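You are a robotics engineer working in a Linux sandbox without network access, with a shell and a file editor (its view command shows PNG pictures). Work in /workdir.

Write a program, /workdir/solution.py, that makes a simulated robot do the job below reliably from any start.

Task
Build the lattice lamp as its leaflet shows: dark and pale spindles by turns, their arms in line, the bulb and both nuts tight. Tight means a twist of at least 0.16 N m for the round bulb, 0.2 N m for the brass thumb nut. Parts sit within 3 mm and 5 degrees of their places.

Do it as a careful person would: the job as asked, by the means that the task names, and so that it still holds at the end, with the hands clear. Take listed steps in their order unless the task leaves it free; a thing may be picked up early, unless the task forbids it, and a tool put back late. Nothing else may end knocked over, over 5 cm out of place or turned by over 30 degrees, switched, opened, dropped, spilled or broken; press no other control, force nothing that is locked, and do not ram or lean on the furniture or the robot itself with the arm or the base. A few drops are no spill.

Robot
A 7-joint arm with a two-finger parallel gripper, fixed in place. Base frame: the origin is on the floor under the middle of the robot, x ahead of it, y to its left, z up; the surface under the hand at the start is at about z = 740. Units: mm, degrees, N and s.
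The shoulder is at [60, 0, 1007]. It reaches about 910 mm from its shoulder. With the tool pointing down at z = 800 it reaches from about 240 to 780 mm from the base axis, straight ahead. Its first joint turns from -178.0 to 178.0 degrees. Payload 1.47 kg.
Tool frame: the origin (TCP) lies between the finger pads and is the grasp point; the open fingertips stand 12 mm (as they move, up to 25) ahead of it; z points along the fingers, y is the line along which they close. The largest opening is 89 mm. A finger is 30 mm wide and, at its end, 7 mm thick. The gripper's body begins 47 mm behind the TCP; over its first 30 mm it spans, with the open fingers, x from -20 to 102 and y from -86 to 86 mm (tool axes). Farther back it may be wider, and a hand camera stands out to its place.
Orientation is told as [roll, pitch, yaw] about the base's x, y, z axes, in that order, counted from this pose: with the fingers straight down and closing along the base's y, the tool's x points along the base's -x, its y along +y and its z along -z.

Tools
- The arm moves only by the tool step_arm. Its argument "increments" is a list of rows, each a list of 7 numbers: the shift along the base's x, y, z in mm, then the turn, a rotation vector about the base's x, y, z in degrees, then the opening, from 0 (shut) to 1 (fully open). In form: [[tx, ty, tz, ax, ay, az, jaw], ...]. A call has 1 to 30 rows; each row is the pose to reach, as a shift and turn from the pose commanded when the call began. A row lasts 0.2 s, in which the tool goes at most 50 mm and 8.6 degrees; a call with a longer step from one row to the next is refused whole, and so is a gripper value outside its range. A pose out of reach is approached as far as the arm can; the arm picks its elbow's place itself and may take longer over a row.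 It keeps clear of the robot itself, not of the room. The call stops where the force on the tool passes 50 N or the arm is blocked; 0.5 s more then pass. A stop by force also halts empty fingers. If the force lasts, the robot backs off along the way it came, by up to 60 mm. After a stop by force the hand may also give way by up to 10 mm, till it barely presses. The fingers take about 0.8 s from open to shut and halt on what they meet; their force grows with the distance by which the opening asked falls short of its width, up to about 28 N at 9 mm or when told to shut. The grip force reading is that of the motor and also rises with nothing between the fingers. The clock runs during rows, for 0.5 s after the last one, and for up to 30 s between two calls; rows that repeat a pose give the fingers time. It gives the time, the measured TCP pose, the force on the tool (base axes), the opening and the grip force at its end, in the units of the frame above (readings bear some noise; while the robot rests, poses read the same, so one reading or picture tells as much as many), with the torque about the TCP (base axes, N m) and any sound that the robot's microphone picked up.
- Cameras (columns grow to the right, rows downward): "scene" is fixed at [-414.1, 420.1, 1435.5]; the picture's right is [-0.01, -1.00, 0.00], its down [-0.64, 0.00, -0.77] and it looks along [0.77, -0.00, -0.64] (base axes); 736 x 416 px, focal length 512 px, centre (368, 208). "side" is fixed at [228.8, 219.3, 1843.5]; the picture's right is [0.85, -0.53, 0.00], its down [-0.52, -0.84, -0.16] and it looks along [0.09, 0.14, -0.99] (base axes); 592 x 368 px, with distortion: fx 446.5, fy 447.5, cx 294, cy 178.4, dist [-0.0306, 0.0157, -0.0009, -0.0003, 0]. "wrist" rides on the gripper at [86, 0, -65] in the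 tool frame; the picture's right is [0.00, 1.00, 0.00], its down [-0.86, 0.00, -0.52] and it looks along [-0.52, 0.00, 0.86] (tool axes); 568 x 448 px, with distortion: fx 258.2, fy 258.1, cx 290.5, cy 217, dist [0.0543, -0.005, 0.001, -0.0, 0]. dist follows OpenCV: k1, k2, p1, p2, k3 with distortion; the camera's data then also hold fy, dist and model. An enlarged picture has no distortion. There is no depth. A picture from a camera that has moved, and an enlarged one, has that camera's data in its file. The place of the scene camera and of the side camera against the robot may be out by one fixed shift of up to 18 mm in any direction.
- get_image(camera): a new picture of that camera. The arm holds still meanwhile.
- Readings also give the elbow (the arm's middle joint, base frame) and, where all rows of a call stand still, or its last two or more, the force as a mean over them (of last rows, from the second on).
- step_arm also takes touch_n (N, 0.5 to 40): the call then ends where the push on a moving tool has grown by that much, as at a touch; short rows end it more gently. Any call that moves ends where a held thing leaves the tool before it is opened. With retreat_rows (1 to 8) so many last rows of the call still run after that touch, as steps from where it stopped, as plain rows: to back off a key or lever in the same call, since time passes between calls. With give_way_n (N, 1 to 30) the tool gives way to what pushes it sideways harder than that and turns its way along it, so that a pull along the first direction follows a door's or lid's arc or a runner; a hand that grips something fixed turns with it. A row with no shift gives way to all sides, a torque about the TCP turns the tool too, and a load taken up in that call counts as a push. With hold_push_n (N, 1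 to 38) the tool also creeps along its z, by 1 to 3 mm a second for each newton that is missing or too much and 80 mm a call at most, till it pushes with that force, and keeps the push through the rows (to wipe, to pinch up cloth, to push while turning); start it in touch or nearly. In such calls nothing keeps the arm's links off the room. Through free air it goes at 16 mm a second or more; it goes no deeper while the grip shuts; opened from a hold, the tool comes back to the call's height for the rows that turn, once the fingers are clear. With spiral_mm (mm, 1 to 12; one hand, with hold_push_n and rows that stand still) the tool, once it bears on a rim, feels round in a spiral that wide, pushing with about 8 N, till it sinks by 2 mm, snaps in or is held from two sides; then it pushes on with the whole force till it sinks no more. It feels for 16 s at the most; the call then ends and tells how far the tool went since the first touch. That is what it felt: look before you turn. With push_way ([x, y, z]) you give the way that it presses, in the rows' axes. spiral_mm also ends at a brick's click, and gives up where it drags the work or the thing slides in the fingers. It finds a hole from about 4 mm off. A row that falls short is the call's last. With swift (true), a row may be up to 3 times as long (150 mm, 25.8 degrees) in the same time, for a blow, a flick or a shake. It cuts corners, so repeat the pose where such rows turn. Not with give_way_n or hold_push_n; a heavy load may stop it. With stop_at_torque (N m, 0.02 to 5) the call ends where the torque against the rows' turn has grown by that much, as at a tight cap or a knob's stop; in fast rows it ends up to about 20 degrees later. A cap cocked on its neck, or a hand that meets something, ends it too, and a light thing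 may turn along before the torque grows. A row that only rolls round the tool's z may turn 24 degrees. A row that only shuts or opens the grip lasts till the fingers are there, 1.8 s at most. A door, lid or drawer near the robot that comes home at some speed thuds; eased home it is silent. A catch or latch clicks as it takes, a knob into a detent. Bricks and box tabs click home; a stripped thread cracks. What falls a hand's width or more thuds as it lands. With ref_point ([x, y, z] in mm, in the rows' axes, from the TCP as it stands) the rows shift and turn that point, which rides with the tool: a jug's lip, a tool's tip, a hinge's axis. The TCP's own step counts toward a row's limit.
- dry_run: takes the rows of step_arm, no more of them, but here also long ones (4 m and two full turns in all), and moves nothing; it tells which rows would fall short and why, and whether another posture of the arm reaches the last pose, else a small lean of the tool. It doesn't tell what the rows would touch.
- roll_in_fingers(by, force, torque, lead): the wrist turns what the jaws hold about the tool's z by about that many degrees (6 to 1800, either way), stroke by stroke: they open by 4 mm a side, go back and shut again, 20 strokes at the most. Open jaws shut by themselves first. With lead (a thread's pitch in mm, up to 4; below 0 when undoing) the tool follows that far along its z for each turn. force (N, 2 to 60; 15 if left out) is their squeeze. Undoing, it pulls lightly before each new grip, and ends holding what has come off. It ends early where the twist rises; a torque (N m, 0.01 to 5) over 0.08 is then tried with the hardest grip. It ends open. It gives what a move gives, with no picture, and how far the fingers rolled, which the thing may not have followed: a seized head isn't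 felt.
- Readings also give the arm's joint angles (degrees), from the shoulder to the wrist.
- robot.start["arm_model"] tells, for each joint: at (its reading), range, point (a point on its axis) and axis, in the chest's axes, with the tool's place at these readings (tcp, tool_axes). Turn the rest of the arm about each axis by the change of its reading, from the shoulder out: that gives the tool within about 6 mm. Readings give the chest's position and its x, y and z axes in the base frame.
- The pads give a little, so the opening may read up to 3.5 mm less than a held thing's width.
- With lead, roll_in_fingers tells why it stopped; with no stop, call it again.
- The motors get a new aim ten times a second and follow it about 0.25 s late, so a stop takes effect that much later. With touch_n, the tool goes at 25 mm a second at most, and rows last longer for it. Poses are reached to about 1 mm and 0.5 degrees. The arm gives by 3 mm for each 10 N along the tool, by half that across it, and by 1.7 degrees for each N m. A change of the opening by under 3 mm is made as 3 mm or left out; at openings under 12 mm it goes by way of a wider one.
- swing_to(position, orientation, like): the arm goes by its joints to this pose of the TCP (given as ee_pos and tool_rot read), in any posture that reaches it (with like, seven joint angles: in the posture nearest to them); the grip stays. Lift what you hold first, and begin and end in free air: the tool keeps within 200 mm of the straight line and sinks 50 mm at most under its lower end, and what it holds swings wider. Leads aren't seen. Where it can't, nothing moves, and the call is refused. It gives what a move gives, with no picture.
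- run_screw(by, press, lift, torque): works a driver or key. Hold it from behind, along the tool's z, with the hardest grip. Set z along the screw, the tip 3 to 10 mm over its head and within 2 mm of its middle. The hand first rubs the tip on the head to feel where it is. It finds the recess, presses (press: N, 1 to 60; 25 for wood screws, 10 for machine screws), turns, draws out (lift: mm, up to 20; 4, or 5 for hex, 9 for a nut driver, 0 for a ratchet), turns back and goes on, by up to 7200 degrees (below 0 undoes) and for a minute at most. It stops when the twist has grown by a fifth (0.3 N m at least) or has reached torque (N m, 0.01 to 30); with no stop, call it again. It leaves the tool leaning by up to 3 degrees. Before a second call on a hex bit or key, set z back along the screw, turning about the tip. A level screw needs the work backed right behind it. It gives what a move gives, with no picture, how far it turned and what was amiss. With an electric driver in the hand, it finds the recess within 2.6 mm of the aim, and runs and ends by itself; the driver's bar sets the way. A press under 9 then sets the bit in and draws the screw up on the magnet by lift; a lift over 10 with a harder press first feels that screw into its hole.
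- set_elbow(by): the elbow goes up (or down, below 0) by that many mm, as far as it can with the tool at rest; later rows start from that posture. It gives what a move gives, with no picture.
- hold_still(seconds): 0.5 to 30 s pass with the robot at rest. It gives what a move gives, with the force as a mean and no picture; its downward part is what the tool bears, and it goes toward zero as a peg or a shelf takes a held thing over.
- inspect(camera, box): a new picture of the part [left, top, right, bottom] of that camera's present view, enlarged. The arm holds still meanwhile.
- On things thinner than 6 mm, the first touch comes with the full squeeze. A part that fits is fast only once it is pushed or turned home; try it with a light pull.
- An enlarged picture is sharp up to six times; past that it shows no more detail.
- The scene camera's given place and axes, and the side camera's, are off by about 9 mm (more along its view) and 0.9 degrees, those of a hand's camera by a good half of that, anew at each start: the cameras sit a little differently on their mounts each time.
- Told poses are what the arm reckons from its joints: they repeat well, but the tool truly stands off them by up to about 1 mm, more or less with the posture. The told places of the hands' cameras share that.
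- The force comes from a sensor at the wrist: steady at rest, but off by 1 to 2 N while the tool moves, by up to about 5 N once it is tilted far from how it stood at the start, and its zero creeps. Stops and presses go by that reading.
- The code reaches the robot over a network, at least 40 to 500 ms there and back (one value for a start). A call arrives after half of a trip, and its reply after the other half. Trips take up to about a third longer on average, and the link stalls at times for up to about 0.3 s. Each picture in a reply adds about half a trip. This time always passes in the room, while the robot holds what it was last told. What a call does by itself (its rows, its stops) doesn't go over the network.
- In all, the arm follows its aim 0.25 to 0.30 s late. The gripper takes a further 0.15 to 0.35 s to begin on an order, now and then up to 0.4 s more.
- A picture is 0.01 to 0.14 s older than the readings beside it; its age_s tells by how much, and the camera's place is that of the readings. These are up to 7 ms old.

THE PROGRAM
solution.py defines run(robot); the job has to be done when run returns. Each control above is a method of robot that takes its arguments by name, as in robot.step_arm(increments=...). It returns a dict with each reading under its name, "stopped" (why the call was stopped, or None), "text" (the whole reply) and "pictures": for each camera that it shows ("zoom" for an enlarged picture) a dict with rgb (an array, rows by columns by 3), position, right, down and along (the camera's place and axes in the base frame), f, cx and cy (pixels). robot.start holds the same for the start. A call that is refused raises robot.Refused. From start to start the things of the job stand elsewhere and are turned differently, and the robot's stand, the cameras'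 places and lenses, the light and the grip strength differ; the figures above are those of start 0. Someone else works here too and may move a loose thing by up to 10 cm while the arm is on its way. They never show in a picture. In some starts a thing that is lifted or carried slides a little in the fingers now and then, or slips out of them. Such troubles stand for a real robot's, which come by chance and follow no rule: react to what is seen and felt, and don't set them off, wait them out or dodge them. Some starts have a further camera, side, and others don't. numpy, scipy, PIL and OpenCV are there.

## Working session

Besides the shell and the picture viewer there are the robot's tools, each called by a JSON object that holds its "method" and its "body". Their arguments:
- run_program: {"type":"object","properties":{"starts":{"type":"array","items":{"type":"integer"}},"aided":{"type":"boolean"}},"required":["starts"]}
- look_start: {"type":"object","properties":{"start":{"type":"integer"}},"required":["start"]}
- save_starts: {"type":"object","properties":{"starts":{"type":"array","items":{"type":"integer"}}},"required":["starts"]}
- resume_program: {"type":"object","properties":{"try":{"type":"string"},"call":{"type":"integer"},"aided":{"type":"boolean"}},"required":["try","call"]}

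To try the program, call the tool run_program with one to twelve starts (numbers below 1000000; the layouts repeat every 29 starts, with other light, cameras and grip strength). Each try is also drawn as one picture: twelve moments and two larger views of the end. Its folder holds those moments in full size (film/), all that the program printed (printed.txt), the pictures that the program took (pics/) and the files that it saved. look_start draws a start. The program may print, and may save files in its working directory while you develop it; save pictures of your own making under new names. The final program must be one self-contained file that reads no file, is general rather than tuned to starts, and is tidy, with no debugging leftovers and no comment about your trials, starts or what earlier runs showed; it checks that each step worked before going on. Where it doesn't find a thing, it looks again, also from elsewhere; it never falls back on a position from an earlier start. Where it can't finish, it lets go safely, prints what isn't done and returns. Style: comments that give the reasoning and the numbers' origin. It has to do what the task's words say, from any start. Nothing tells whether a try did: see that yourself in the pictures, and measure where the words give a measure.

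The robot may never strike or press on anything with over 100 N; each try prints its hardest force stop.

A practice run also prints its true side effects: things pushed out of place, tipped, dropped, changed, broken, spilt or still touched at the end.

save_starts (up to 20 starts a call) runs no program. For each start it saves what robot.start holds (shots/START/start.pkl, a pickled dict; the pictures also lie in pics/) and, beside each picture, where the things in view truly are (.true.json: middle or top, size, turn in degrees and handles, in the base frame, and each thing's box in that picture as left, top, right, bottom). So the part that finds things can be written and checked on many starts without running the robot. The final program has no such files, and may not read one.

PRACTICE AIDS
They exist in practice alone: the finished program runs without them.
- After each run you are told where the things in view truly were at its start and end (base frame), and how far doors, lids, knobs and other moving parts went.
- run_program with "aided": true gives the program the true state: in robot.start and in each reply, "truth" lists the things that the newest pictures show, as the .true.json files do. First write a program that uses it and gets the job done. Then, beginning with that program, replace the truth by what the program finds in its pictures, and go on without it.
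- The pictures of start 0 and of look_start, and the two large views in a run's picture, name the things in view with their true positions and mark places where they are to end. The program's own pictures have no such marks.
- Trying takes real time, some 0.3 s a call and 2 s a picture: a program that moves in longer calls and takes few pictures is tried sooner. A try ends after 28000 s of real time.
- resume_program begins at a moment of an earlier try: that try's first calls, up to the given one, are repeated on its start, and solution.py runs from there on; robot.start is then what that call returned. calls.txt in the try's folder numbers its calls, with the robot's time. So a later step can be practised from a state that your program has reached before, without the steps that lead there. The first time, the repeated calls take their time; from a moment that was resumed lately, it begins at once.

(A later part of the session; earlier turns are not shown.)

```bash
cd /workdir && cat src/30_vision.py
```

```text
# ---------------------------------------------------------------------------
# Seeing: shapes are fitted to the edges in the hand camera's pictures.
# ---------------------------------------------------------------------------
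# Mean and spread of each material's log brightness, red over green and green over blue,
# counted from those of the table top.
TONES = {'table': ((-.1, 0, 0), (.35, .022, .028)), 'floor': ((-.3, .08, -.04), (.15, .025, .025)),
         'dark': ((-1., .12, -.05), (.5, .05, .055)), 'beech': ((-.35, .065, .065), (.35, .022, .028)),
         'pale': ((-.3, .145, .18), (.35, .03, .05)), 'amber': ((-.55, .22, .3), (.22, .045, .15)),
         'brass': ((-.7, .25, .82), (.55, .12, .2)), 'white': ((.1, -.045, -.115), (.35, .03, .035))}


class Thing:
    """A thing on the table or in the hand."""

    def __init__(self, kind, pose, shape=None):
        self.kind, self.pose, self.shape = kind, pose, shape or SHAPES[kind]
        self.place = None       # its place on the lamp, once it sits there

    @property
    def centre(self):
        return apply(self.pose, self.shape.centre)

    @property
    def lean(self):
        return angle_between(self.pose[:3, 2], UP)


def sample(image, uv):
    """The image's values at pixel places of any array shape."""
    flat = np.clip(uv.reshape(-1, 2), -9, 9999).astype(np.float32)
    count = len(flat)
    flat = np.pad(flat, ((0, 1024 - count % 1024), (0, 0))).reshape(-1, 1024, 2)
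    values = cv2.remap(image, flat, None, cv2.INTER_LINEAR)
    return values.reshape(-1, image.shape[2])[:count].reshape(uv.shape[:-1] + image.shape[2:])


class View:
    """A picture without distortion, its edges, and where the camera and the tool were."""

    def __init__(self, picture, tool, opening, camera):
        self.tool, self.opening, self.camera = tool, opening, camera
        self.f = picture['f']
        self.middle = np.array([picture['cx'], picture['cy']]) - .5     # told from the pixel's corner
        rgb = np.ascontiguousarray(picture['rgb'][..., :3])
        self.size = np.array(rgb.shape[1::-1])
        self.low, self.high = np.zeros(2), self.size - 1.       # corners of the part that holds picture
        if picture.get('dist') is not None:
            lens, ideal = (np.array([[self.f, 0, self.middle[0]], [0, fy, self.middle[1]], [0, 0, 1]])
                           for fy in (picture.get('fy', self.f), self.f))
            maps = cv2.initUndistortRectifyMap(lens, np.array(picture['dist'], float), None, ideal,
                                               rgb.shape[1::-1], cv2.CV_32FC1)
            rgb = cv2.remap(rgb, *maps, cv2.INTER_CUBIC, borderMode=cv2.BORDER_REPLICATE)
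            for k in (0, 1):
                filled = np.flatnonzero(((maps[k] >= 0) & (maps[k] <= self.high[k])).all(axis=k))
                self.low[k], self.high[k] = filled[0], filled[-1]
        self.rgb = rgb
        # Logarithms make steps in brightness and hue independent of the light.
        log = np.log(rgb.astype(np.float32) + 12.)
        r, g, b = log.transpose(2, 0, 1)
        self.tone = cv2.GaussianBlur(np.dstack([(r + g + b) / 3, r - g, g - b]), (0, 0), .8)
        gx, gy = (cv2.Sobel(self.tone, cv2.CV_32F, *d) / 8 for d in ((1, 0), (0, 1)))
        # Squaring the gradient as a complex number keeps its line but not its sign.
        self.field = np.dstack([(gx * gx - gy * gy).sum(axis=2), (2 * gx * gy).sum(axis=2)])
        self.grain = max(.004, 2.2 * np.sqrt(np.median(np.linalg.norm(self.field, axis=2))))
        self._soft, self._colours = {}, None

    @property
    def pose(self):
        return self.tool @ self.camera.mount @ self.camera.error

    def project(self, X):
        """Pixels and depths of points."""
        local = apply(inverse(self.pose), X)
        depth = np.maximum(local[..., 2], 1.)
        return self.middle + self.f * local[..., :2] / depth[..., None], depth

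    def ray(self, uv):
        return np.concatenate([(uv - self.middle) / self.f, np.ones(uv.shape[:-1] + (1,))], -1) @ self.pose[:3, :3].T

    def within(self, uv, margin=2):
        return ((uv >= self.low + margin) & (uv <= self.high - margin)).all(axis=-1)

    def clear(self, X, others):
        """Which points lie in the picture with neither the hand nor another thing before them."""
        eye = self.pose[:3, 3]
        seen = self.within(self.project(X)[0])
        if not seen.any():
            return seen
        middle = X[seen].mean(axis=0)
        spread = np.linalg.norm(X[seen] - middle, axis=1).max()
        for shape, pose in [(finger_screen(round(self.opening)), self.tool)] + [(t.shape, t.pose) for t in others]:
            offset = apply(pose, shape.centre) - eye
            nearest = np.clip(offset @ unit(middle - eye), 0., np.linalg.norm(middle - eye)) * unit(middle - eye)
            if np.linalg.norm(offset - nearest) < shape.radius + spread and seen.any():
                back = inverse(pose)
                seen[seen] = ~shape.hides(apply(back, eye), apply(back, X[seen]))
        return seen

    def outline(self, shape, pose, others=(), gap=4.):
        """The shape's visible edge points, some pixels apart, and the edges' normals in the picture."""
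        uv, depth = self.project(apply(pose, shape.centre))
        if depth < 20 or not self.within(uv, -1.2 * shape.radius * self.f / depth):
            return np.zeros((0, 3)), np.zeros((0, 2))
        P, way = shape.edges(apply(inverse(pose), self.pose[:3, 3]), max(gap * depth / self.f, shape.radius / 45))
        X, way = apply(pose, P), way @ pose[:3, :3].T
        seen = self.within(self.project(X)[0]) if isinstance(shape, Lines) else self.clear(X, others)
        along = unit(self.project(X[seen] + .2 * way[seen])[0] - self.project(X[seen])[0])
        return X[seen], np.c_[-along[:, 1], along[:, 0]]

    def nearest_edges(self, X, normal, slack):
        """For each point: how far along its normal the likeliest edge lies (px), and its strength (0..1)."""
        uv, depth = self.project(X)
        sigma = np.clip(slack * self.f / depth, 1., 14.)
        reach = int(2.5 * sigma.max()) + 1
        steps = np.arange(-reach, reach + 1.)
        field = sample(self.field, uv[:, None] + steps[:, None] * normal[:, None])
        response = np.sqrt(np.maximum((field * doubled(normal)[:, None]).sum(axis=2), 0.))
        left, mid, right = response[:, :-2], response[:, 1:-1], response[:, 2:]
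        offset = steps[1:-1] + .5 * (left - right) / np.minimum(left + right - 2 * mid, -1e-9)
        strength = mid ** 2 / (mid ** 2 + self.grain ** 2) * ((mid >= left) & (mid > right))
        liking = strength * mid ** .5 * np.exp(-.5 * (steps[1:-1] / sigma[:, None]) ** 2)
        best = np.arange(len(X)), liking.argmax(axis=1)
        return np.clip(offset[best], -reach, reach), strength[best], sigma

    def soft(self, blur):
        """The edge field, evened out in strength and spread by so many pixels."""
        blur = max(.5, round(2 * blur) / 2)
        if blur not in self._soft:
            level = np.linalg.norm(self.field, axis=2, keepdims=True) + (1.5 * self.grain) ** 2
            self._soft[blur] = cv2.GaussianBlur(self.field / level, (0, 0), blur) * np.sqrt(1 + blur * blur / 1.5)
        return self._soft[blur]

    def colour(self, name):
        """For each pixel the chance that it shows this material."""
        if self._colours is None:
            tone = self.tone - self.camera.table_tone
            odds = {key: np.exp(-.5 * (((tone - np.float32(mean)) / np.float32(spread)) ** 2).sum(axis=2))
                    for key, (mean, spread) in TONES.items()}
            total = sum(odds.values()) + .005
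            self._colours = {key: (value / total)[..., None] for key, value in odds.items()}
        return self._colours[name]

    def unhidden(self):
        """1 for the pixels that show the room, 0 for the fingers and the empty border."""
        mask = np.zeros(self.rgb.shape[:2], np.float32)
        mask[int(self.low[1]):int(self.high[1]), int(self.low[0]):int(self.high[0])] = 1
        for box in finger_boxes(self.opening, 3.):
            corners = self.project(apply(self.tool @ box.at, box.skin(999.)))[0]
            cv2.fillConvexPoly(mask, cv2.convexHull(corners.astype(np.int32)), 0)
        return mask


def doubled(normal):
    return np.c_[normal[:, 0] ** 2 - normal[:, 1] ** 2, 2 * normal[:, 0] * normal[:, 1]]


def equations(view, thing, others, slack):
    """Linear equations that tie the thing's and the camera's small motions to the edges seen."""
    X, normal = view.outline(thing.shape, thing.pose, others)
    if len(X) < 6:
        return None
    offset, strength, sigma = view.nearest_edges(X, normal, slack)
    local = apply(inverse(view.pose), X)
    gain = view.f / local[:, 2:] * np.c_[normal, -(normal * local[:, :2]).sum(axis=1) / local[:, 2]]
    world = gain @ view.pose[:3, :3].T
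    of_thing = np.c_[world, np.cross(X - thing.centre, world)]
    of_camera = -np.c_[gain, np.cross(local, gain)]
    # Neighbouring points share their errors, so a point counts as 2 px of noise.
    weight = strength / (1 + (offset / sigma) ** 2) ** 2 / np.maximum(sigma, 2.) ** 2
    return of_thing, of_camera, offset, weight


def moved(thing, step):
    """The thing's pose after a shift and a turn about its centre, in base axes."""
    return shift(*thing.centre) @ twist(step) @ shift(*-thing.centre) @ thing.pose


def doubt(spreads, frame=np.eye(4)):
    """Inverse covariance from three spreads in mm and three in degrees along a frame's axes."""
    axes = np.kron(np.eye(2), frame[:3, :3])
    return axes @ np.diag(1 / np.r_[spreads[:3], np.radians(spreads[3:])] ** 2) @ axes.T


def fit(thing, views, others, stiffness, slacks=(3., 2., 1.2, .7, .4, .3)):
    """Move the thing onto its edges; stiffness tells how firmly it is held to where it was."""
    total = np.zeros(6)
    for slack in slacks:
        H, g = stiffness.copy(), -stiffness @ total
        for view in views:
            rows = equations(view, thing, others, slack)
            if rows:
                J, _, offset, weight = rows
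                H += (J.T * weight) @ J
                g += (J.T * weight) @ offset
        step = np.linalg.solve(H, g)
        thing.pose = moved(thing, step)
        total += step


def match(thing, views, others):
    """The share of the thing's visible edges that the pictures bear out, and their number."""
    hits = count = 0
    for view in views:
        X, normal = view.outline(thing.shape, thing.pose, others)
        if len(X) >= 6:
            offset, strength, sigma = view.nearest_edges(X, normal, .5)
            hits += (strength * np.exp(-.5 * (offset / sigma) ** 2)).sum()
            count += len(X)
    return hits / max(count, 1), count


def best_of(thing, poses, shifts, views, others, blur):
    """Give the thing that one of the poses, with one of the shifts, which lies best on the edges."""
    scores = np.zeros((len(poses), len(shifts)))
    for k, pose in enumerate(poses):
        count = 0
        for view in views:
            X, normal = view.outline(thing.shape, pose, others, gap=5.)
            if len(X) >= 6:
                uv, depth = view.project(X + shifts[:, None])
                field = sample(view.soft(min(blur * view.f / depth.mean(), 8.)), uv)
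                scores[k] += (field * doubled(normal)).sum(axis=(1, 2))
                count += len(X)
        scores[k] /= count + 20
    k, j = np.unravel_index(scores.argmax(), scores.shape)
    thing.pose = shift(*shifts[j]) @ poses[k]


def grid(reach, step):
    """Level shifts within a square."""
    ticks = np.arange(-round(reach / step), round(reach / step) + 1) * step
    return np.array([[x, y, 0.] for x in ticks for y in ticks])


def finger_sightings(views):
    return [(Thing('fingers', view.tool, finger_outline(view.opening)), [view], (), doubt([.01] * 6)) for view in views]


class Camera:
    """Where the hand camera is told to sit on the tool, and how it truly sits against that."""

    def __init__(self, picture, tool):
        told = shift(*picture['position'])
        told[:3, :3] = Rotation.from_matrix(np.array([picture['right'], picture['down'], picture['along']]).T).as_matrix()
        self.mount = inverse(tool) @ told
        self.f, self.middle = picture['f'], np.array([picture['cx'], picture['cy']])
        self.size = np.array(picture['rgb'].shape[1::-1])
        self.error = np.eye(4)
        self.table_tone = np.array([5.05, .03, .12], np.float32)    # the beige top in average light

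    def balance(self, views):
        """Take the table's tone in this light: the commonest one near the usual."""
        tones = np.vstack([view.tone[::6, ::6].reshape(-1, 3) for view in views])
        for width in (1.6, 1.3, 1., .8, .7, .7):
            near = (np.abs(tones - self.table_tone) < width * np.array([.3, .04, .05])).all(axis=1)
            if near.any():
                self.table_tone = np.median(tones[near], axis=0)

    def calibrate(self, sightings, slacks):
        """Fit the error together with things' poses; a sighting is (thing, views, others, stiffness)."""
        size = 6 + 6 * len(sightings)
        prior = np.zeros((size, size))
        prior[:6, :6] = doubt([5, 5, 5, .6, .6, .6])      # the mount's stated scatter
        for k, sighting in enumerate(sightings, 1):
            prior[6 * k:6 * k + 6, 6 * k:6 * k + 6] = sighting[3]
        total = np.r_[untwist(self.error), np.zeros(size - 6)]
        for slack in slacks:
            H, g = prior.copy(), -prior @ total
            for k, (thing, views, others, _) in enumerate(sightings, 1):
                index = np.r_[0:6, 6 * k:6 * k + 6]
                for view in views:
                    rows = equations(view, thing, others, slack)
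                    if rows:
                        J, weight = np.c_[rows[1], rows[0]], rows[3]
                        H[np.ix_(index, index)] += (J.T * weight) @ J
                        g[index] += (J.T * weight) @ rows[2]
            step = np.linalg.solve(H, g)
            total += step
            self.error = self.error @ twist(step[:6])
            for k, sighting in enumerate(sightings, 1):
                sighting[0].pose = moved(sighting[0], step[6 * k:6 * k + 6])
```

```bash
cd /workdir && cat src/40_search.py
```

```text
# ---------------------------------------------------------------------------
# Finding things: colours that agree across many pictures give guesses, edges decide.
# ---------------------------------------------------------------------------
class Mosaic:
    """The pictures' colours, projected onto level planes and averaged."""
    CELL = 3.

    def __init__(self, views, middle, reach):
        self.views = [(view, view.unhidden()) for view in views]
        self.corner = np.asarray(middle[:2]) - reach
        self.count = int(2 * reach / self.CELL)
        self.layers = {}

    def places(self, rows, columns):
        return self.corner + self.CELL * np.stack([columns, rows], -1)

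    def cells_in(self, corners):
        cells = ((np.asarray(corners)[:, :2] - self.corner) / self.CELL).astype(np.int32)
        return cv2.fillConvexPoly(np.zeros((self.count,) * 2, np.uint8), cv2.convexHull(cells), 1) > 0

    def layer(self, colour, height):
        """The chance of the colour in each cell at this height over the table."""
        height = 6 * round(height / 6)
        if (colour, height) not in self.layers:
            total = np.zeros((self.count, self.count, 2), np.float32)
            for view, mask in self.views:
                back = inverse(view.pose)
                plane = np.c_[self.CELL * back[:3, :2], apply(back, [*self.corner, TABLE + height])]
                lens = np.array([[view.f, 0, view.middle[0]], [0, view.f, view.middle[1]], [0, 0, 1]])
                # Slanting rays count less, and those near the horizon not at all.
                ys, xs = np.ogrid[:mask.shape[0], :mask.shape[1]]
                x, y = np.float32((xs - view.middle[0]) / view.f), np.float32((ys - view.middle[1]) / view.f)
                down = -view.pose[2, :3].astype(np.float32)
                weight = mask * np.maximum((down[0] * x + down[1] * y + down[2]) / np.sqrt(1 + x * x + y * y) - .35, 0)
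                total += cv2.warpPerspective(np.dstack([view.colour(colour)[..., 0] * weight, weight]), lens @ plane,
                                             total.shape[:2], flags=cv2.INTER_LINEAR | cv2.WARP_INVERSE_MAP)
            self.layers[colour, height] = np.pad(total[..., 0] / (total[..., 1] + .05), 90)
        return self.layers[colour, height]

    def mean(self, colour, P):
        """For each cell, the colour's mean over points given from that cell of the table."""
        total = np.zeros((self.count, self.count), np.float32)
        for x, y, z in P:
            row, column = 90 + round(y / self.CELL), 90 + round(x / self.CELL)
            total += self.layer(colour, z)[row:row + self.count, column:column + self.count]
        return total / len(P)

    def guesses(self, kind, attitudes, allowed):
        """The likeliest poses: the thing's colours are there, and its main colour is not beside it."""
        main = SHAPES[kind].solids[0].colour
        best, which = np.zeros(allowed.shape, np.float32), np.zeros(allowed.shape, int)
        for k, attitude in enumerate(attitudes):
            inside, beside = probes(SHAPES[kind], attitude)
            score = sum((1. if colour == main else .4) * self.mean(colour, P) for colour, P in inside.items())
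            score -= .8 * self.mean(main, beside)
            which[score > best] = k
            best = np.maximum(best, score)
        best *= allowed
        apart = 2 * int(SHAPES[kind].radius / 12) + 5
        peaks = np.argwhere((best == ndimage.maximum_filter(best, apart)) & (best > min(.3, .6 * best.max())))
        peaks = sorted(map(tuple, peaks), key=lambda cell: -best[cell])
        return [(shift(*self.places(*cell), TABLE) @ attitudes[which[cell]], best[cell]) for cell in peaks]


def probes(shape, pose):
    """Points well inside each material of a shape, and points level with the main one's beside it."""
    step = np.clip(shape.radius / 6, 6., 30.)
    inside = {}
    for solid in shape.solids:
        core = np.maximum(solid.half - 3., 0.) * ([0, 0, 1] if isinstance(solid, Lathe) else 1)
        P = np.stack(np.meshgrid(*[spaced(-h, h, step) for h in core]), -1).reshape(-1, 3)
        if isinstance(solid, Box) and solid.half[2] < 12:
            P[:, 2] = solid.half[2]
        inside.setdefault(solid.colour, []).append(apply(pose @ solid.at, P))
    main = shape.solids[0]
    start, ways = inside[main.colour][0], circle(1., 0., 1.)[0]
    walk = start[:, None, None] + ways[:, None] * np.arange(4., 36., 3.)[:, None]
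    sides = ConvexHull(apply(pose @ main.at, main.skin(step))[:, :2]).equations
    out = (walk[..., :2] @ sides[:, :2].T + sides[:, 2]).max(axis=-1) > 4.5
    beside = np.take_along_axis(walk, out.argmax(axis=2)[..., None, None], 2)[out.any(axis=2)][:, 0]
    return {colour: thinned(np.vstack(P), step) for colour, P in inside.items()}, thinned(beside, 1.5 * step)


def resting(kind):
    """Ways in which a thing may rest; each is a list of poses about its centre's place on the table."""
    def lying(lean, height, turns=360):
        return [shift(z=height) @ turn('z', yaw) @ turn('y', lean) @ shift(*-SHAPES[kind].centre) @ roll
                for yaw in range(0, turns, 15)]

    roll = turn('z', 90) if 'spindle' in kind else np.eye(4)        # a lying spindle has its arms level
    if 'spindle' in kind:
        return [[shift(z=5)], lying(90, 9, 180) + lying(72, 20) + lying(90, 29, 180)]
    if kind == 'post':
        return [[shift(z=5)], lying(90, 12, 180) + lying(74, 20) + lying(60, 26) + lying(90, 31, 180)]
    if kind == 'bulb':
        return [[shift(z=HOLDER_FLOOR)], lying(72, 18)]
    if kind == 'nut':
        return [[np.eye(4)]]
    return [[turn('z', yaw) @ shift(*-SHAPES[kind].centre[:2])
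             for yaw in range(0, 360 if kind in ('plinth', 'leaflet') else 180, 4)]]


def nearest_views(views, thing, count=7):
    """The pictures that show most of the thing, and from nearest."""
    marks = apply(thing.pose, thing.shape.skin[::max(1, len(thing.shape.skin) // 20)])
    worth = [view.clear(marks, ()).mean() * view.f / np.linalg.norm(view.pose[:3, 3] - thing.centre) for view in views]
    return [views[k] for k in np.argsort(worth)[::-1][:count] if worth[k] > 0]


def overlap(a, b):
    """Whether two things reach into each other, further than a tenon into its hole."""
    if np.linalg.norm(a.centre - b.centre) > a.shape.radius + b.shape.radius:
        return False
    return any((q.shape.distance(apply(inverse(q.pose) @ p.pose, p.shape.skin)) < 0).mean() > .2
               for p, q in ((a, b), (b, a)))


LEVEL = doubt([8, 8, .3, .1, .1, 6])        # for a thing that rests on something level
FREE = doubt([6, 6, 4, 12, 12, 12])


class Table:
    """What is known of the things on the table."""

    def __init__(self, camera):
        self.camera = camera
        self.things = []
        self.plinth = None
        self.outline = None

    def all(self, kind):
        return [thing for thing in self.things if thing.kind == kind]

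    def loose(self, kind):
        return [thing for thing in self.all(kind) if not thing.place]

    def missing(self, kind):
        return KIT[kind] - len(self.all(kind))

    def others(self, *these):
        return [thing for thing in self.things if thing not in these]

    def find_plinth(self, views, middle):
        """The plinth is the largest dark thing; seen from several sides it also shows how the camera sits."""
        self.camera.balance(views)
        mosaic = Mosaic(views, middle, 700.)
        tried = []
        for pose, _ in mosaic.guesses('plinth', resting('plinth')[0], np.ones((mosaic.count,) * 2))[:3]:
            for flip in (0, 180):
                self.camera.error, plinth = np.eye(4), Thing('plinth', pose @ turn('z', flip))
                near = nearest_views(views, plinth, 14)
                self.camera.calibrate([(plinth, near, (), doubt([20, 20, .5, .05, .05, 6]))],
                                      np.repeat([14, 10, 7, 5, 3, 2, 1], 3))
                tried.append((match(plinth, near, ())[0], self.camera.error, plinth))
            if max(trial[0] for trial in tried) > .6:
                break
        score, self.camera.error, plinth = max(tried, key=lambda trial: trial[0], default=(0, np.eye(4), None))
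        self.plinth = plinth if score > .45 else None
        return score

    def calibrate(self, views, finger_views):
        """The fingers fix where the camera sits, things far apart on the table fix where it points."""
        sightings = [(thing, nearest_views(views, thing, 14), self.others(thing), doubt([20, 20, .5, .05, .05, 6]))
                     for thing in self.things if thing.kind in ('plinth', 'middle rail', 'top rail', 'rack')]
        self.camera.calibrate(sightings + finger_sightings(finger_views), (2, 2, 1.5, 1.5, 1, 1, .7, .5, .4, .3))

    def on_top(self, points):
        """How far inside the table's edge the points are."""
        return np.array([cv2.pointPolygonTest(self.outline, (float(x), float(y)), True) for x, y in points[:, :2]])

    def seat(self, thing):
        """Put an upright thing down on what is under it, or into the hole there."""
        height = 0.
        for base in self.things:
            x, y, _ = apply(inverse(base.pose), thing.pose[:3, 3])
            half = base.shape.solids[0].half
            if base.kind in ('rack', 'pegs', 'holder', 'plinth') and abs(x) < half[0] and abs(y) < half[1]:
                height = 2 * half[2]
                if base.kind == 'rack' and 'spindle' in thing.kind:
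                    height -= TENON
        height = {'panel': 14.5, 'bulb': HOLDER_FLOOR}.get(thing.kind, height)      # these stand in a groove or hole only
        thing.pose = shift(*thing.pose[:2, 3], TABLE + height) @ turn('z', bearing(thing.pose[:3, 0]))

    def settle(self, thing, views, reach, leans=()):
        """Fit a thing whose place is known to within the reach; tells how well its edges then agree."""
        others, views = self.others(thing), nearest_views(views, thing)
        upright = thing.lean < 20
        turns = (0,) if upright else (-10, 0, 10)
        if upright and 'spindle' in thing.kind:
            turns = range(0, 180, 15)
        elif thing.shape.radius > 100 and reach > 10:
            turns = range(-12, 13, 3)
        if upright:
            self.seat(thing)
        poses = [moved(thing, np.radians([0, 0, 0, 0, 0, yaw])) for yaw in turns]
        poses += [shift(*thing.centre[:2], TABLE) @ pose for pose in leans
                  if abs(unit(pose[:2, 2]) @ unit(thing.pose[:2, 2])) > .95]
        best_of(thing, poses, grid(reach, max(1.5, reach / 7)), views, others, max(1.2, reach / 7))
        if upright:
            self.seat(thing)
        slacks = (6, 4) * (reach > 10) + (3, 2, 1.5, 1, .7, .5)
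        fit(thing, views, others, LEVEL if upright and thing.kind != 'panel' else FREE, slacks)
        return match(thing, views, others)[0]

    def find_arms(self, spindle, views):
        """Turn a standing spindle so that most of its edges are borne out: its arms then add to them."""
        others, start = self.others(spindle), spindle.pose
        evidence = []
        for yaw in range(0, 180, 10):
            spindle.pose = start @ turn('z', yaw)
            share, count = match(spindle, views, others)
            evidence.append((share - .25) * count)
        spindle.pose = start @ turn('z', 10 * np.argmax(evidence))
        fit(spindle, views, others, LEVEL, (1., .7, .5, .4, .3))

    def find_edge(self, mosaic):
        """The table is the rectangle round the larger patches of its colour."""
        top = ndimage.binary_opening(mosaic.layer('table', 0)[90:-90, 90:-90] > .7, iterations=4)
        labels = ndimage.label(top)[0]
        areas = np.bincount(labels[top])
        cells = np.argwhere(np.isin(labels, np.flatnonzero(areas > .1 * areas.max())))
        self.outline = cv2.boxPoints(cv2.minAreaRect(mosaic.places(*cells.T).astype(np.float32)))

    def recognise(self, views, middle, reach):
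        """Look within the reach of a point for whatever of the kit is not known."""
        mosaic = Mosaic(views, middle, reach)
        if self.outline is None:
            self.find_edge(mosaic)
        for kinds in (('leaflet', 'top rail', 'middle rail', 'rack', 'pegs'), ('panel', 'holder'),
                      ('bulb', 'nut', 'post', 'dark spindle', 'pale spindle')):
            trials = [trial for kind in kinds if self.missing(kind) for trial in self.trials(kind, mosaic, views)]
            for score, thing in sorted(trials, key=lambda trial: -trial[0]):
                if score > .05 and self.missing(thing.kind) and not any(overlap(thing, other) for other in self.things):
                    if 'spindle' in thing.kind and thing.lean < 20:
                        self.find_arms(thing, nearest_views(views, thing))
                    self.things.append(thing)
        # What the panel and the bulb stand in is largely hidden by them.
        for kind, base, turns in (('panel', 'stand', [0]), ('bulb', 'holder', range(0, 180, 6))):
            for thing in self.all(kind):
                if thing.lean < 20 and not thing.place and not self.all(base):
                    under = Thing(base, shift(*thing.pose[:2, 3], TABLE) @ turn('z', bearing(thing.pose[:3, 0])))
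                    best_of(under, [under.pose @ turn('z', yaw) for yaw in turns], np.zeros((1, 3)),
                            nearest_views(views, under), self.things, 2.)
                    self.things.append(under)

    def trials(self, kind, mosaic, views):
        """Things of this kind where its colours are, each with a score from its colours and edges."""
        allowed = ndimage.binary_dilation(mosaic.cells_in(self.outline), iterations=3)
        for leaflet in self.all('leaflet'):     # its drawings would pass for parts, its corners for the bulb
            rim = 35 * (kind == 'bulb')
            allowed &= ~mosaic.cells_in(apply(leaflet.pose, [[x, y, 0] for x in (-210 - rim, 210 + rim) for y in (-rim, 400)]))
        for attitudes in resting(kind):
            guesses = ((Thing(kind, pose), colour) for pose, colour in mosaic.guesses(kind, attitudes, allowed))
            free = (guess for guess in guesses if not any(overlap(guess[0], other) for other in self.things))
            for thing, colour in itertools.islice(free, 2 * KIT[kind] + 2):
                reach = {'leaflet': 36., 'panel': 28.}.get(kind, 6.)
                edges = self.settle(thing, views, reach, attitudes if thing.lean > 20 else ())
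                yield edges * edges * colour, thing

    def review(self, views, middle, reach):
        """Forget the loose things that are gone from their places, and look for all that is missing."""
        for thing in self.others(self.plinth):
            near = nearest_views(views, thing)
            if not thing.place and np.linalg.norm((thing.centre - middle)[:2]) < reach:
                share, count = match(thing, near, self.others(thing))
                if count > 60 and share < .4 and thing.kind in KIT:
                    self.things.remove(thing)
        self.recognise(views, middle, reach + 60.)

    def refit(self, base, views, stiffness, slacks=(2., 1.2, .7, .4, .3)):
        """Fit the plinth or a part that carries others; what is built on the plinth goes with it."""
        before, others = base.pose, self.others(base)
        fit(base, views, others, stiffness, slacks)
        for thing in others:
            if base is self.plinth and thing.place:
                thing.pose = base.pose @ inverse(before) @ thing.pose
        return match(base, views, others)
```

```bash
cd /workdir && cat src/45_grips.py src/50_arm.py src/60_plan.py
```

```text
# ---------------------------------------------------------------------------
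# Ways to hold the parts, and the room that the hand needs.
# ---------------------------------------------------------------------------
def hand_pose(place, heading, tilt=0.):
    """Tool pose with the camera's side toward the heading; a positive tilt lowers that side."""
    return shift(*place) @ turn('z', heading) @ turn('y', tilt) @ turn('x', 180.)


class Grip:
    """The tool's pose in a part's frame.

    The point lies on the pads, 'depth' behind the tips and 'aside' toward the camera.  A final grip
    is one that the part may be built in with; the others only serve to stand it up within reach."""

    def __init__(self, point, width, depth, tilt, heading=0., aside=0., cost=0., final=True):
        self.tool = hand_pose(point, heading, tilt) @ shift(-aside, 0., depth - fingertip(width))
        self.width, self.tilt, self.final = width, tilt, final
        self.gap = width + (10. if width > 6 else 5.)       # the opening before and after; the panel has little room
        self.cost = cost + (tilt / 40.) ** 2 * .5 + abs(aside) / 16.


@functools.lru_cache(None)
def grips(kind):
    if 'spindle' in kind:
        # Flat on the block the pads fix the arms' line; on the top bead and collar they leave the heading free.
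        found = [Grip((0, 0, 40), 17.5, 10, tilt) for tilt in range(-50, 51, 10)]
        found += [Grip((0, 0, 40), 17.5, 4, tilt, cost=.4) for tilt in range(-20, 21, 10)]
        found += [Grip((0, 0, 60), 16.6, 6, tilt, heading, np.clip(tilt / 3.5, -9, 9), .5, False)
                  for tilt in (-45, -30, -15, 15, 30, 45) for heading in range(30, 151, 15)]
        found += [Grip((0, 0, 64), 16.6, 4, tilt, 90, -np.sign(tilt) * aside, 1., False)
                  for tilt, aside in ((60, 8), (-60, 8), (75, 6), (-75, 6), (90, 0), (-90, 0))]
    elif kind == 'post':
        found = [Grip((0, 0, 44), 23.6, 16, tilt) for tilt in range(-60, 61, 10)]
        found += [Grip((0, 0, 51), 23.6, 6, tilt, aside=-np.sign(tilt) * 8, cost=.5) for tilt in (-75, -60, -45, 45, 60, 75)]
    elif kind == 'bulb':
        found = [Grip((0, 0, 55.6), 44.8, 12, tilt, final=tilt == 0) for tilt in range(-48, 49, 12)]
    elif kind == 'nut':
        found = [Grip((0, 0, 7), 26., 4.5, 0)]
        found += [Grip((0, 0, 9), 26., 3, tilt, aside=np.sign(tilt) * 8, final=False) for tilt in (-30, 30)]
    elif kind == 'panel':
        found = [Grip((x, 0, 150 - below), 3., depth, tilt, cost=abs(x) / 60 + (depth < 8) * 1.)
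                 for x in (-76, -60, -30, 0, 30, 60, 76) for below, depth in ((8, 8), (5, 5))
                 for tilt in range(-75, 76, 15)]
    else:
        found = [Grip((x, 0, 3 + 16 * np.sin(np.radians(abs(tilt)))), 28., 0, tilt, cost=abs(x) / 30)
                 for x in range(-60, 61, 15) for tilt in range(-30, 31, 15)]
    body = hand_points(0)[1]
    return [grip for grip in found if SHAPES[kind].distance(apply(grip.tool, body)).min() > 5.]


@functools.lru_cache(None)
def symmetries(kind):
    """The moves after which a part looks and fits as before."""
    turns = [turn('z', angle) for angle in range(0, 360, 15 if kind in ('post', 'bulb', 'nut') else 180)]
    if kind == 'post' or 'spindle' in kind:
        middle = shift(*SHAPES[kind].centre)
        turns += [middle @ turn('y', 180.) @ inverse(middle) @ T for T in turns]
    return np.array(turns)


@functools.lru_cache(None)
def hand_points(opening):
    """Points on the fingers, and on the rest of the hand up to the wrist, in the tool's frame."""
    wrist = Lathe([(50, -295), (50, -185)])
    return tuple(thinned(np.vstack([apply(solid.at, solid.skin(step)) for solid in solids]), .8 * step)
                 for solids, step in ((finger_boxes(opening), 4.5), (HAND_BODY + [wrist], 8.)))


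class Relief:
    """The height of whatever stands on the table, widened by a few margins.

    Nothing is taken to be hollow underneath, so a pose that is clear can be left straight up."""
    CELL = 1.25
    MARGINS = (2., 4., 8., 15.)

    def __init__(self, things):
        P = np.vstack([apply(thing.pose, thing.shape.skin) for thing in things])
        self.corner = P[:, :2].min(axis=0) - 30.
        cells = ((P[:, :2] - self.corner) / self.CELL).astype(int)
        heights = np.zeros(cells.max(axis=0) + 24, np.int16)
        np.maximum.at(heights, tuple(cells.T), np.round(10 * (P[:, 2] - TABLE)).astype(np.int16))
        self.maps = [cv2.dilate(heights, cv2.getStructuringElement(cv2.MORPH_ELLIPSE, (2 * round(m / self.CELL) + 1,) * 2))
                     for m in self.MARGINS]

    def room(self, poses, points):
        """For each pose, the widest margin that the points keep; 0 where they touch."""
        poses = np.asarray(poses, np.float32)
        room = np.zeros(len(poses))
        for first in range(0, len(poses), 200):
            T = poses[first:first + 200]
            x, y, z = (T[:, :3, :3] @ points.T.astype(np.float32) + T[:, :3, 3:]).transpose(1, 0, 2)
            rows, columns = (np.clip((v - np.float32(c)) / self.CELL, 0, n - 1).astype(np.int32)
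                             for v, c, n in zip((x, y), self.corner, self.maps[0].shape))
            cells = rows * self.maps[0].shape[1] + columns
            for margin, heights in zip(self.MARGINS, self.maps):
                over = (z - heights.ravel()[cells] / np.float32(10)).min(axis=1) - TABLE
                room[first:first + 200][over > margin / 2] = margin
        return room

    def crowding(self, poses, points):
        """A cost for each pose that grows as its margin shrinks."""
        room = self.room(poses, points)
        return np.where(room > 0, 6. / np.maximum(room, 1.) - .4, np.inf)


# ---------------------------------------------------------------------------
# Moving the arm.
# ---------------------------------------------------------------------------
TOOL_DOWN = turn('y', 180.)     # the pose that told orientations are counted from
FULL_OPENING = 89.


class Arm:
    """The robot's controls in terms of tool poses."""

    def __init__(self, robot):
        self.robot = robot
        self.jaw = 1.
        self.note(robot.start)
        self.aim, self.free_force = self.pose, np.zeros(3)
        model = robot.start['arm_model']
        self.shoulder = np.array(robot.start['chest position']) + model['point'][0]
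        self.camera = Camera(robot.start['pictures']['wrist'], self.pose)

    def note(self, reply):
        self.reply = reply
        self.pose = shift(*reply['ee_pos'])
        self.pose[:3, :3] = Rotation.from_euler('xyz', reply['tool_rot'], degrees=True).as_matrix()
        self.pose = self.pose @ TOOL_DOWN
        self.opening = reply['gripper_width']
        self.force, self.torque = np.array(reply['wrist_force']), np.array(reply['ft_torque'])
        self.joints = np.array(reply['joint angles'])
        return reply['stopped']

    def rest(self):
        """Let the arm settle, which takes it longer than a call lasts, and read where it is.

        Rows count from the pose last commanded, which the joints' steps of 0.1 degrees miss by up to
        0.5 mm.  So that aim is kept track of, and drawn only part of the way to each reading."""
        self.note(self.robot.hold_still(seconds=.5))
        miss = untwist(inverse(self.aim) @ self.pose)
        if np.linalg.norm(self.force - self.free_force) < 4:
            self.aim = self.aim @ twist(miss * (.4 if np.linalg.norm(miss[:3]) < 1.3 else .8))

    def view(self, picture):
        return View(picture, self.pose, self.opening, self.camera)

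    def wide(self):
        self.rest()
        return self.view(self.robot.get_image(camera='wrist')['pictures']['wrist'])

    def zoom(self, points, margin=12.):
        """An enlarged picture of the points and so many mm around them."""
        self.rest()
        camera = self.camera
        local = apply(inverse(self.pose @ camera.mount @ camera.error), points)
        scale = camera.f / np.maximum(local[:, 2:], 20.)
        uv = camera.middle + scale * local[:, :2]
        low, high = np.clip([(uv - scale * margin).min(axis=0), (uv + scale * margin).max(axis=0)], 0, camera.size)
        size = camera.size * np.clip(((high - low) / camera.size).max(), .2, 1.)
        corner = np.clip((low + high - size) / 2, 0, camera.size - size)
        box = [int(v) for v in np.r_[corner, corner + size]]
        return self.view(self.robot.inspect(camera='wrist', box=box)['pictures']['zoom'])

    def posture(self, T):
        """Wrist point, forearm direction, distance from the shoulder, wrist bend and roll, elbow up.

        From the arm's model: upper arm 298, forearm 351 with its axis 12.7 degrees off the line
        to the elbow, and a wrist that lies 247 behind the TCP and 76 beside the tool's axis."""
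        z, x = T[..., :3, 2], T[..., :3, 0]
        wrist = knuckle = T[..., :3, 3] - 247 * z
        for _ in range(5):
            line = wrist - self.shoulder
            span = np.linalg.norm(line, axis=-1)
            corner = np.arccos(np.clip((span ** 2 + 351 ** 2 - 298 ** 2) / (2 * 351 * span), -1, 1))
            pitch = (np.arcsin(line[..., 2] / span) - corner - np.radians(12.7))[..., None]
            forearm = np.cos(pitch) * unit(line * [1, 1, 0]) + np.sin(pitch) * UP
            cos = (forearm * z).sum(axis=-1)
            beside = unit(forearm - cos[..., None] * z)
            wrist = knuckle - 76 * beside
        roll = np.arctan2((np.cross(beside, x) * z).sum(axis=-1), (beside * x).sum(axis=-1))
        return wrist, forearm, span, np.degrees(np.arccos(np.clip(cos, -1, 1))), np.degrees(roll)

    def strain(self, T):
        """A cost for each pose that grows toward the arm's limits and is endless beyond them."""
        wrist, forearm, span, bend, roll = self.posture(T)
        sideways = unit(np.cross(UP, forearm))
        z = T[..., :3, 2]
        swivel = np.degrees(np.arctan2(np.abs((z * sideways).sum(axis=-1)), (z * np.cross(sideways, forearm)).sum(axis=-1)))
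        near = np.minimum(*(np.linalg.norm((P - self.shoulder)[..., :2], axis=-1) for P in (wrist, T[..., :3, 3])))
        # Each limit with the stretch before it over which the cost rises to 1.
        limits = [(span, 642., 25.), (np.abs(roll), 166., 25.), (-bend, -18., 20.), (bend, 135., 20.),
                  (swivel, 105., 50.), (-near, -170., 70.)]
        return sum(np.where(value < limit, np.maximum(1 - (limit - value) / stretch, 0.), np.inf)
                   for value, limit, stretch in limits)

    def polar(self, T):
        """A pose as bearing and distance from the first joint, height, the tool's lean (2) and its roll."""
        line = T[:3, 3] - self.shoulder
        R = turn('z', -bearing(line))[:3, :3] @ T[:3, :3]
        axis = np.cross(-UP, R[:, 2])
        lean = unit(axis) * angle_between(-UP, R[:, 2])
        upright = Rotation.from_rotvec(-lean, degrees=True).as_matrix() @ R
        return np.array([bearing(line), np.hypot(*line[:2]), T[2, 3], lean[0], lean[1], -bearing(upright[:, 0])])

    def from_polar(self, v):
        lean = twist(np.r_[0, 0, 0, np.radians(v[3:5]), 0])
        return (shift(*self.shoulder[:2], v[2]) @ turn('z', v[0]) @ shift(v[1]) @ lean
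                @ turn('z', -v[5]) @ turn('x', 180.))

    def arc(self, start, end):
        """Poses round the first joint; the roll takes the way that the last joint allows."""
        a, b = self.polar(start), self.polar(end)
        a[5] = self.joints[6] + wrap(a[5] - self.joints[6])
        roll = self.posture(end)[4]
        b[5] = roll + wrap(b[5] - roll)
        fine = [self.from_polar(a + t * (b - a)) for t in np.linspace(0, 1, 9)]
        count = 8 * max(self.steps(p, q, 42., 7.5) for p, q in zip(fine, fine[1:]))
        return [self.from_polar(a + t * (b - a)) for t in np.linspace(0, 1, int(count) + 2)[1:]]

    @staticmethod
    def steps(start, end, mm, degrees):
        change = untwist(inverse(start) @ end)
        return max(np.linalg.norm(change[:3]) / mm, np.degrees(np.linalg.norm(change[3:])) / degrees)

    def line(self, start, end, mm=35.):
        count = int(self.steps(start, end, mm, min(7.5, mm / 3))) + 1
        spin = untwist(inverse(start) @ end) * [0, 0, 0, 1, 1, 1]
        return [shift(*t * (end[:3, 3] - start[:3, 3])) @ start @ twist(t * spin)
                for t in np.linspace(0, 1, count + 1)[1:]]

    def rows(self, poses, origin):
        return [[float(v) for v in np.r_[T[:3, 3] - origin[:3, 3],
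                                         np.degrees(untwist(T @ inverse(origin))[3:]), self.jaw]] for T in poses]

    def command(self, control, **arguments):
        """Run one of the controls that choose their own way; tells why it stopped."""
        stopped = self.note(getattr(self.robot, control)(**arguments))
        self.aim = self.pose
        return stopped

    def follow(self, poses, **options):
        """Go through the poses; tells why the arm stopped, if it did."""
        while poses:
            # A call's turn is kept under half a turn, where rotation vectors flip.
            count = 1
            while count < min(len(poses), 30) and self.steps(self.aim, poses[count], 1e9, 150.) < 1:
                count += 1
            stopped = self.note(self.robot.step_arm(increments=self.rows(poses[:count], self.aim), **options))
            lost = stopped or 'hold_push_n' in options or self.steps(poses[count - 1], self.pose, 10., 4.) > 1
            self.aim = self.pose if lost else poses[count - 1]
            if stopped:
                return stopped
            poses = poses[count:]
        return None

    def glide(self, target, mm=35., **options):
        return self.follow(self.line(self.aim, target, mm), **options)

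    def raise_elbow(self):
        """The arm's model holds with the elbow on top; it drifts from there on long ways."""
        if abs(self.joints[2]) > 20 and abs(self.joints[1]) > 12:
            self.command('set_elbow', by=200)

    def set_opening(self, width):
        self.jaw = float(np.clip(width / FULL_OPENING, 0., 1.))
        return self.follow([self.aim])


# ---------------------------------------------------------------------------
# Choosing grips and ways.
# ---------------------------------------------------------------------------
REGRASP = 4.    # the cost of standing a part up and taking it anew
Plan = collections.namedtuple('Plan', 'cost thing grip source goal base final')


class Planner:
    """Rates tool poses by the arm's reach and the hand's room."""

    def __init__(self, arm, table):
        self.arm, self.table = arm, table
        self.failures = collections.Counter()       # added costs of the grips that went wrong on a thing

    def costs(self, relief, tools, gap, rise):
        """For tool poses that are come to from so far above."""
        cost = np.maximum(self.arm.strain(tools), self.arm.strain(shift(z=rise) @ tools))
        fingers, body = hand_points(round(gap))
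        wrist, forearm = self.arm.posture(tools)[:2]
        ball = np.vstack([circle(70., -20., 25.)[0], circle(45., -60., 25.)[0]])
        at_wrist = np.tile(np.eye(4), (len(tools), 1, 1))
        at_wrist[:, :3, 3] = wrist
        for poses, points, weight in ((tools, fingers, .5), (tools, body, 1.5), (at_wrist, ball, 1.5)):
            open_ = np.isfinite(cost)
            cost[open_] += weight * relief.crowding(poses[open_], points)
        return cost

    def rate(self, relief, kind, pose, options, rise):
        """For each grip its least cost on a part at this pose, and the part's symmetric pose that gives it."""
        alike = pose @ symmetries(kind)
        tools = alike[None] @ np.array([grip.tool for grip in options])[:, None]
        cost = self.costs(relief, tools.reshape(-1, 4, 4), max(grip.gap for grip in options), rise)
        cost = cost.reshape(len(options), -1) + np.where(tools[..., 2, 2] < -.2, 0., np.inf)
        cost += .5 * (np.degrees(np.arccos(np.clip(-tools[..., 2, 2], -1, 1))) / 50.) ** 2
        # Of poses that are much alike, the one with the least turn from the hand's present pose wins.
        cost += .06 * (3 - (tools[..., :3, :3] * self.arm.pose[:3, :3]).sum(axis=(-1, -2)))
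        return cost.min(axis=1), alike[cost.argmin(axis=1)]

    def stations(self, thing, relief):
        """Places where a part can be stood up and taken anew, each with a cost, its base and a list of poses."""
        table, holes, spots = self.table, [], []
        if 'spindle' in thing.kind:
            holes = [(rack, apply(rack.pose, [x, 0, 20 - TENON])) for rack in table.all('rack') for x in RACK_HOLES]
        elif thing.kind == 'bulb':
            holes = [(holder, apply(holder.pose, [0, 0, HOLDER_FLOOR])) for holder in table.all('holder')]
        elif thing.kind == 'panel':
            return [(0., stand, [stand.pose @ shift(z=14.5)]) for stand in table.all('stand')]
        holes = [(base, p) for base, p in holes
                 if all(other.shape.distance(apply(inverse(other.pose), p + 18 * UP)) > 12 for other in table.others(thing, base))]
        if thing.kind != 'bulb':
            spots = grid(700., 35.) + [*self.arm.shoulder[:2], TABLE]
            spots = spots[table.on_top(spots) > thing.shape.radius + 40]
            ring = np.vstack([circle(r, 9., 12.)[0] for r in spaced(0., thing.shape.solids[0].half[0] + 25, 12.)])
            spots = [(None, p) for p in spots[relief.room([shift(*p) for p in spots], ring) >= 15]]

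        def handy(place):
            return (abs(np.linalg.norm((place[1] - self.arm.shoulder)[:2]) - 470)
                    + .3 * np.linalg.norm(place[1] - thing.centre))

        # A spindle on the bare table stands on a tenon 7 mm across, so holes go first.
        turns = range(0, 180, 15) if len(symmetries(thing.kind)) < 24 else (0,)
        return [(extra, base, [shift(*p) @ turn('z', yaw) for yaw in turns])
                for extra, places in ((0., holes), (4. * ('spindle' in thing.kind), spots))
                for base, p in sorted(places, key=handy)[:3]]

    def plan(self, thing, goal, base, rise):
        """The best way to get the thing to the goal: at once, or else first to a station."""
        relief = Relief(self.table.others(thing))
        options = grips(thing.kind)
        own = np.array([grip.cost + self.failures[thing, grip] for grip in options])
        take, sources = self.rate(relief, thing.kind, thing.pose, options, 50.)
        put, goals = np.full(len(options), np.inf), np.zeros_like(sources)
        final = np.flatnonzero([grip.final for grip in options])
        put[final], goals[final] = self.rate(relief, thing.kind, goal, [options[k] for k in final], rise)
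        k = (own + take + put).argmin()
        best = Plan((own + take + put)[k], thing, options[k], sources[k], goals[k], base, True)
        first, second = (np.argsort(own + cost)[:count] for cost, count in ((take, 10), (put, 4)))
        least = REGRASP + (own + take).min() + (own + put).min()
        for extra, station, poses in self.stations(thing, relief) if least < best.cost else ():
            for pose in poses if least + extra < best.cost else ():
                via, places = self.rate(relief, thing.kind, pose, [options[k] for k in np.r_[first, second]], 50.)
                down, on = (own + take)[first] + via[:len(first)], (own + put)[second] + via[len(first):]
                cost, k = REGRASP + extra + down.min() + on.min(), first[down.argmin()]
                if cost < best.cost:
                    best = Plan(cost, thing, options[k], sources[k], places[down.argmin()], station, False)
        return best

    def aside(self, thing, grip):
        """The best way to stand the held part down."""
        relief, plans = Relief(self.table.others(thing)), [Plan(np.inf, thing, grip, None, None, None, False)]
        for extra, station, poses in self.stations(thing, relief):
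            for pose in poses:
                cost, goal = self.rate(relief, thing.kind, pose, [grip], 50.)
                plans.append(Plan(extra + cost[0], thing, grip, None, goal[0], station, False))
        return min(plans, key=lambda plan: plan.cost)

    def vantages(self, spot, distance, count):
        """Tool poses from which the camera looks down at a spot on a slant, from sides far apart."""
        sides = np.arange(0., 360., 15.)
        eyes = [shift(*spot) @ turn('z', side) @ turn('y', slant) @ shift(z=distance) @ turn('x', 180.) @ turn('z', roll)
                for side in sides for slant in (45., 35.) for roll in range(0, 360, 30)]
        tools = np.array(eyes) @ inverse(self.arm.camera.mount)
        cost = self.costs(Relief(self.table.things), tools, FULL_OPENING, 0.) + 2 * (1 + tools[:, 2, 2])
        cost, tools = cost.reshape(len(sides), -1), tools.reshape(len(sides), -1, 4, 4)
        chosen, least = [], cost.min(axis=1)
        while len(chosen) < count and np.isfinite(least.min()):
            chosen.append(least.argmin())
            apart = np.abs(wrap(sides - sides[chosen[-1]]))
            least = least + np.where(apart < 20, np.inf, 60. / np.maximum(apart, 1.))
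        outward = bearing(spot - self.arm.shoulder)
        return [tools[k, cost[k].argmin()] for k in sorted(chosen, key=lambda k: (sides[k] - outward) % 360)]

    def within_reach(self, poses):
        """The poses, drawn toward the first joint where they are too far out."""
        poses = np.array(poses)
        for _ in range(80):
            far = self.arm.posture(poses)[2] > 641.
            poses[far, :2, 3] -= 3. * unit(poses[far, :2, 3] - self.arm.shoulder[:2])
        return list(poses)

    def way(self, target, held=None):
        """Legs from here to the target: up, round the first joint and down, as low as is safe."""
        arm, relief = self.arm, Relief(self.table.others(held))
        points = np.vstack(hand_points(round(arm.opening)))
        if held:
            points = np.vstack([points, thinned(apply(inverse(arm.pose) @ held.pose, held.shape.skin), 4.)])
        ways = []
        level = max(arm.pose[2, 3], target[2, 3])
        for height in [None] + list(np.arange(level, max(level + 1, TABLE + 440.), 20.)):
            a, b = (T if height is None else shift(z=height - T[2, 3]) @ T for T in (arm.pose, target))
            legs = [self.within_reach(leg) for leg in (arm.line(arm.pose, a), arm.arc(a, b), arm.line(b, target))]
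            legs[-1][-1] = target
            poses = [arm.pose] + sum(legs, [])
            fine = [T for p, q in zip(poses, poses[1:]) for T in arm.line(p, q, 11.)]
            cost = np.minimum(relief.crowding(fine, points), 50.).sum()
            ways.append((cost + .01 * ((height or level - 20.) - level), legs))
            if cost < .1:
                break
        return min(ways, key=lambda way: way[0])[1]
```

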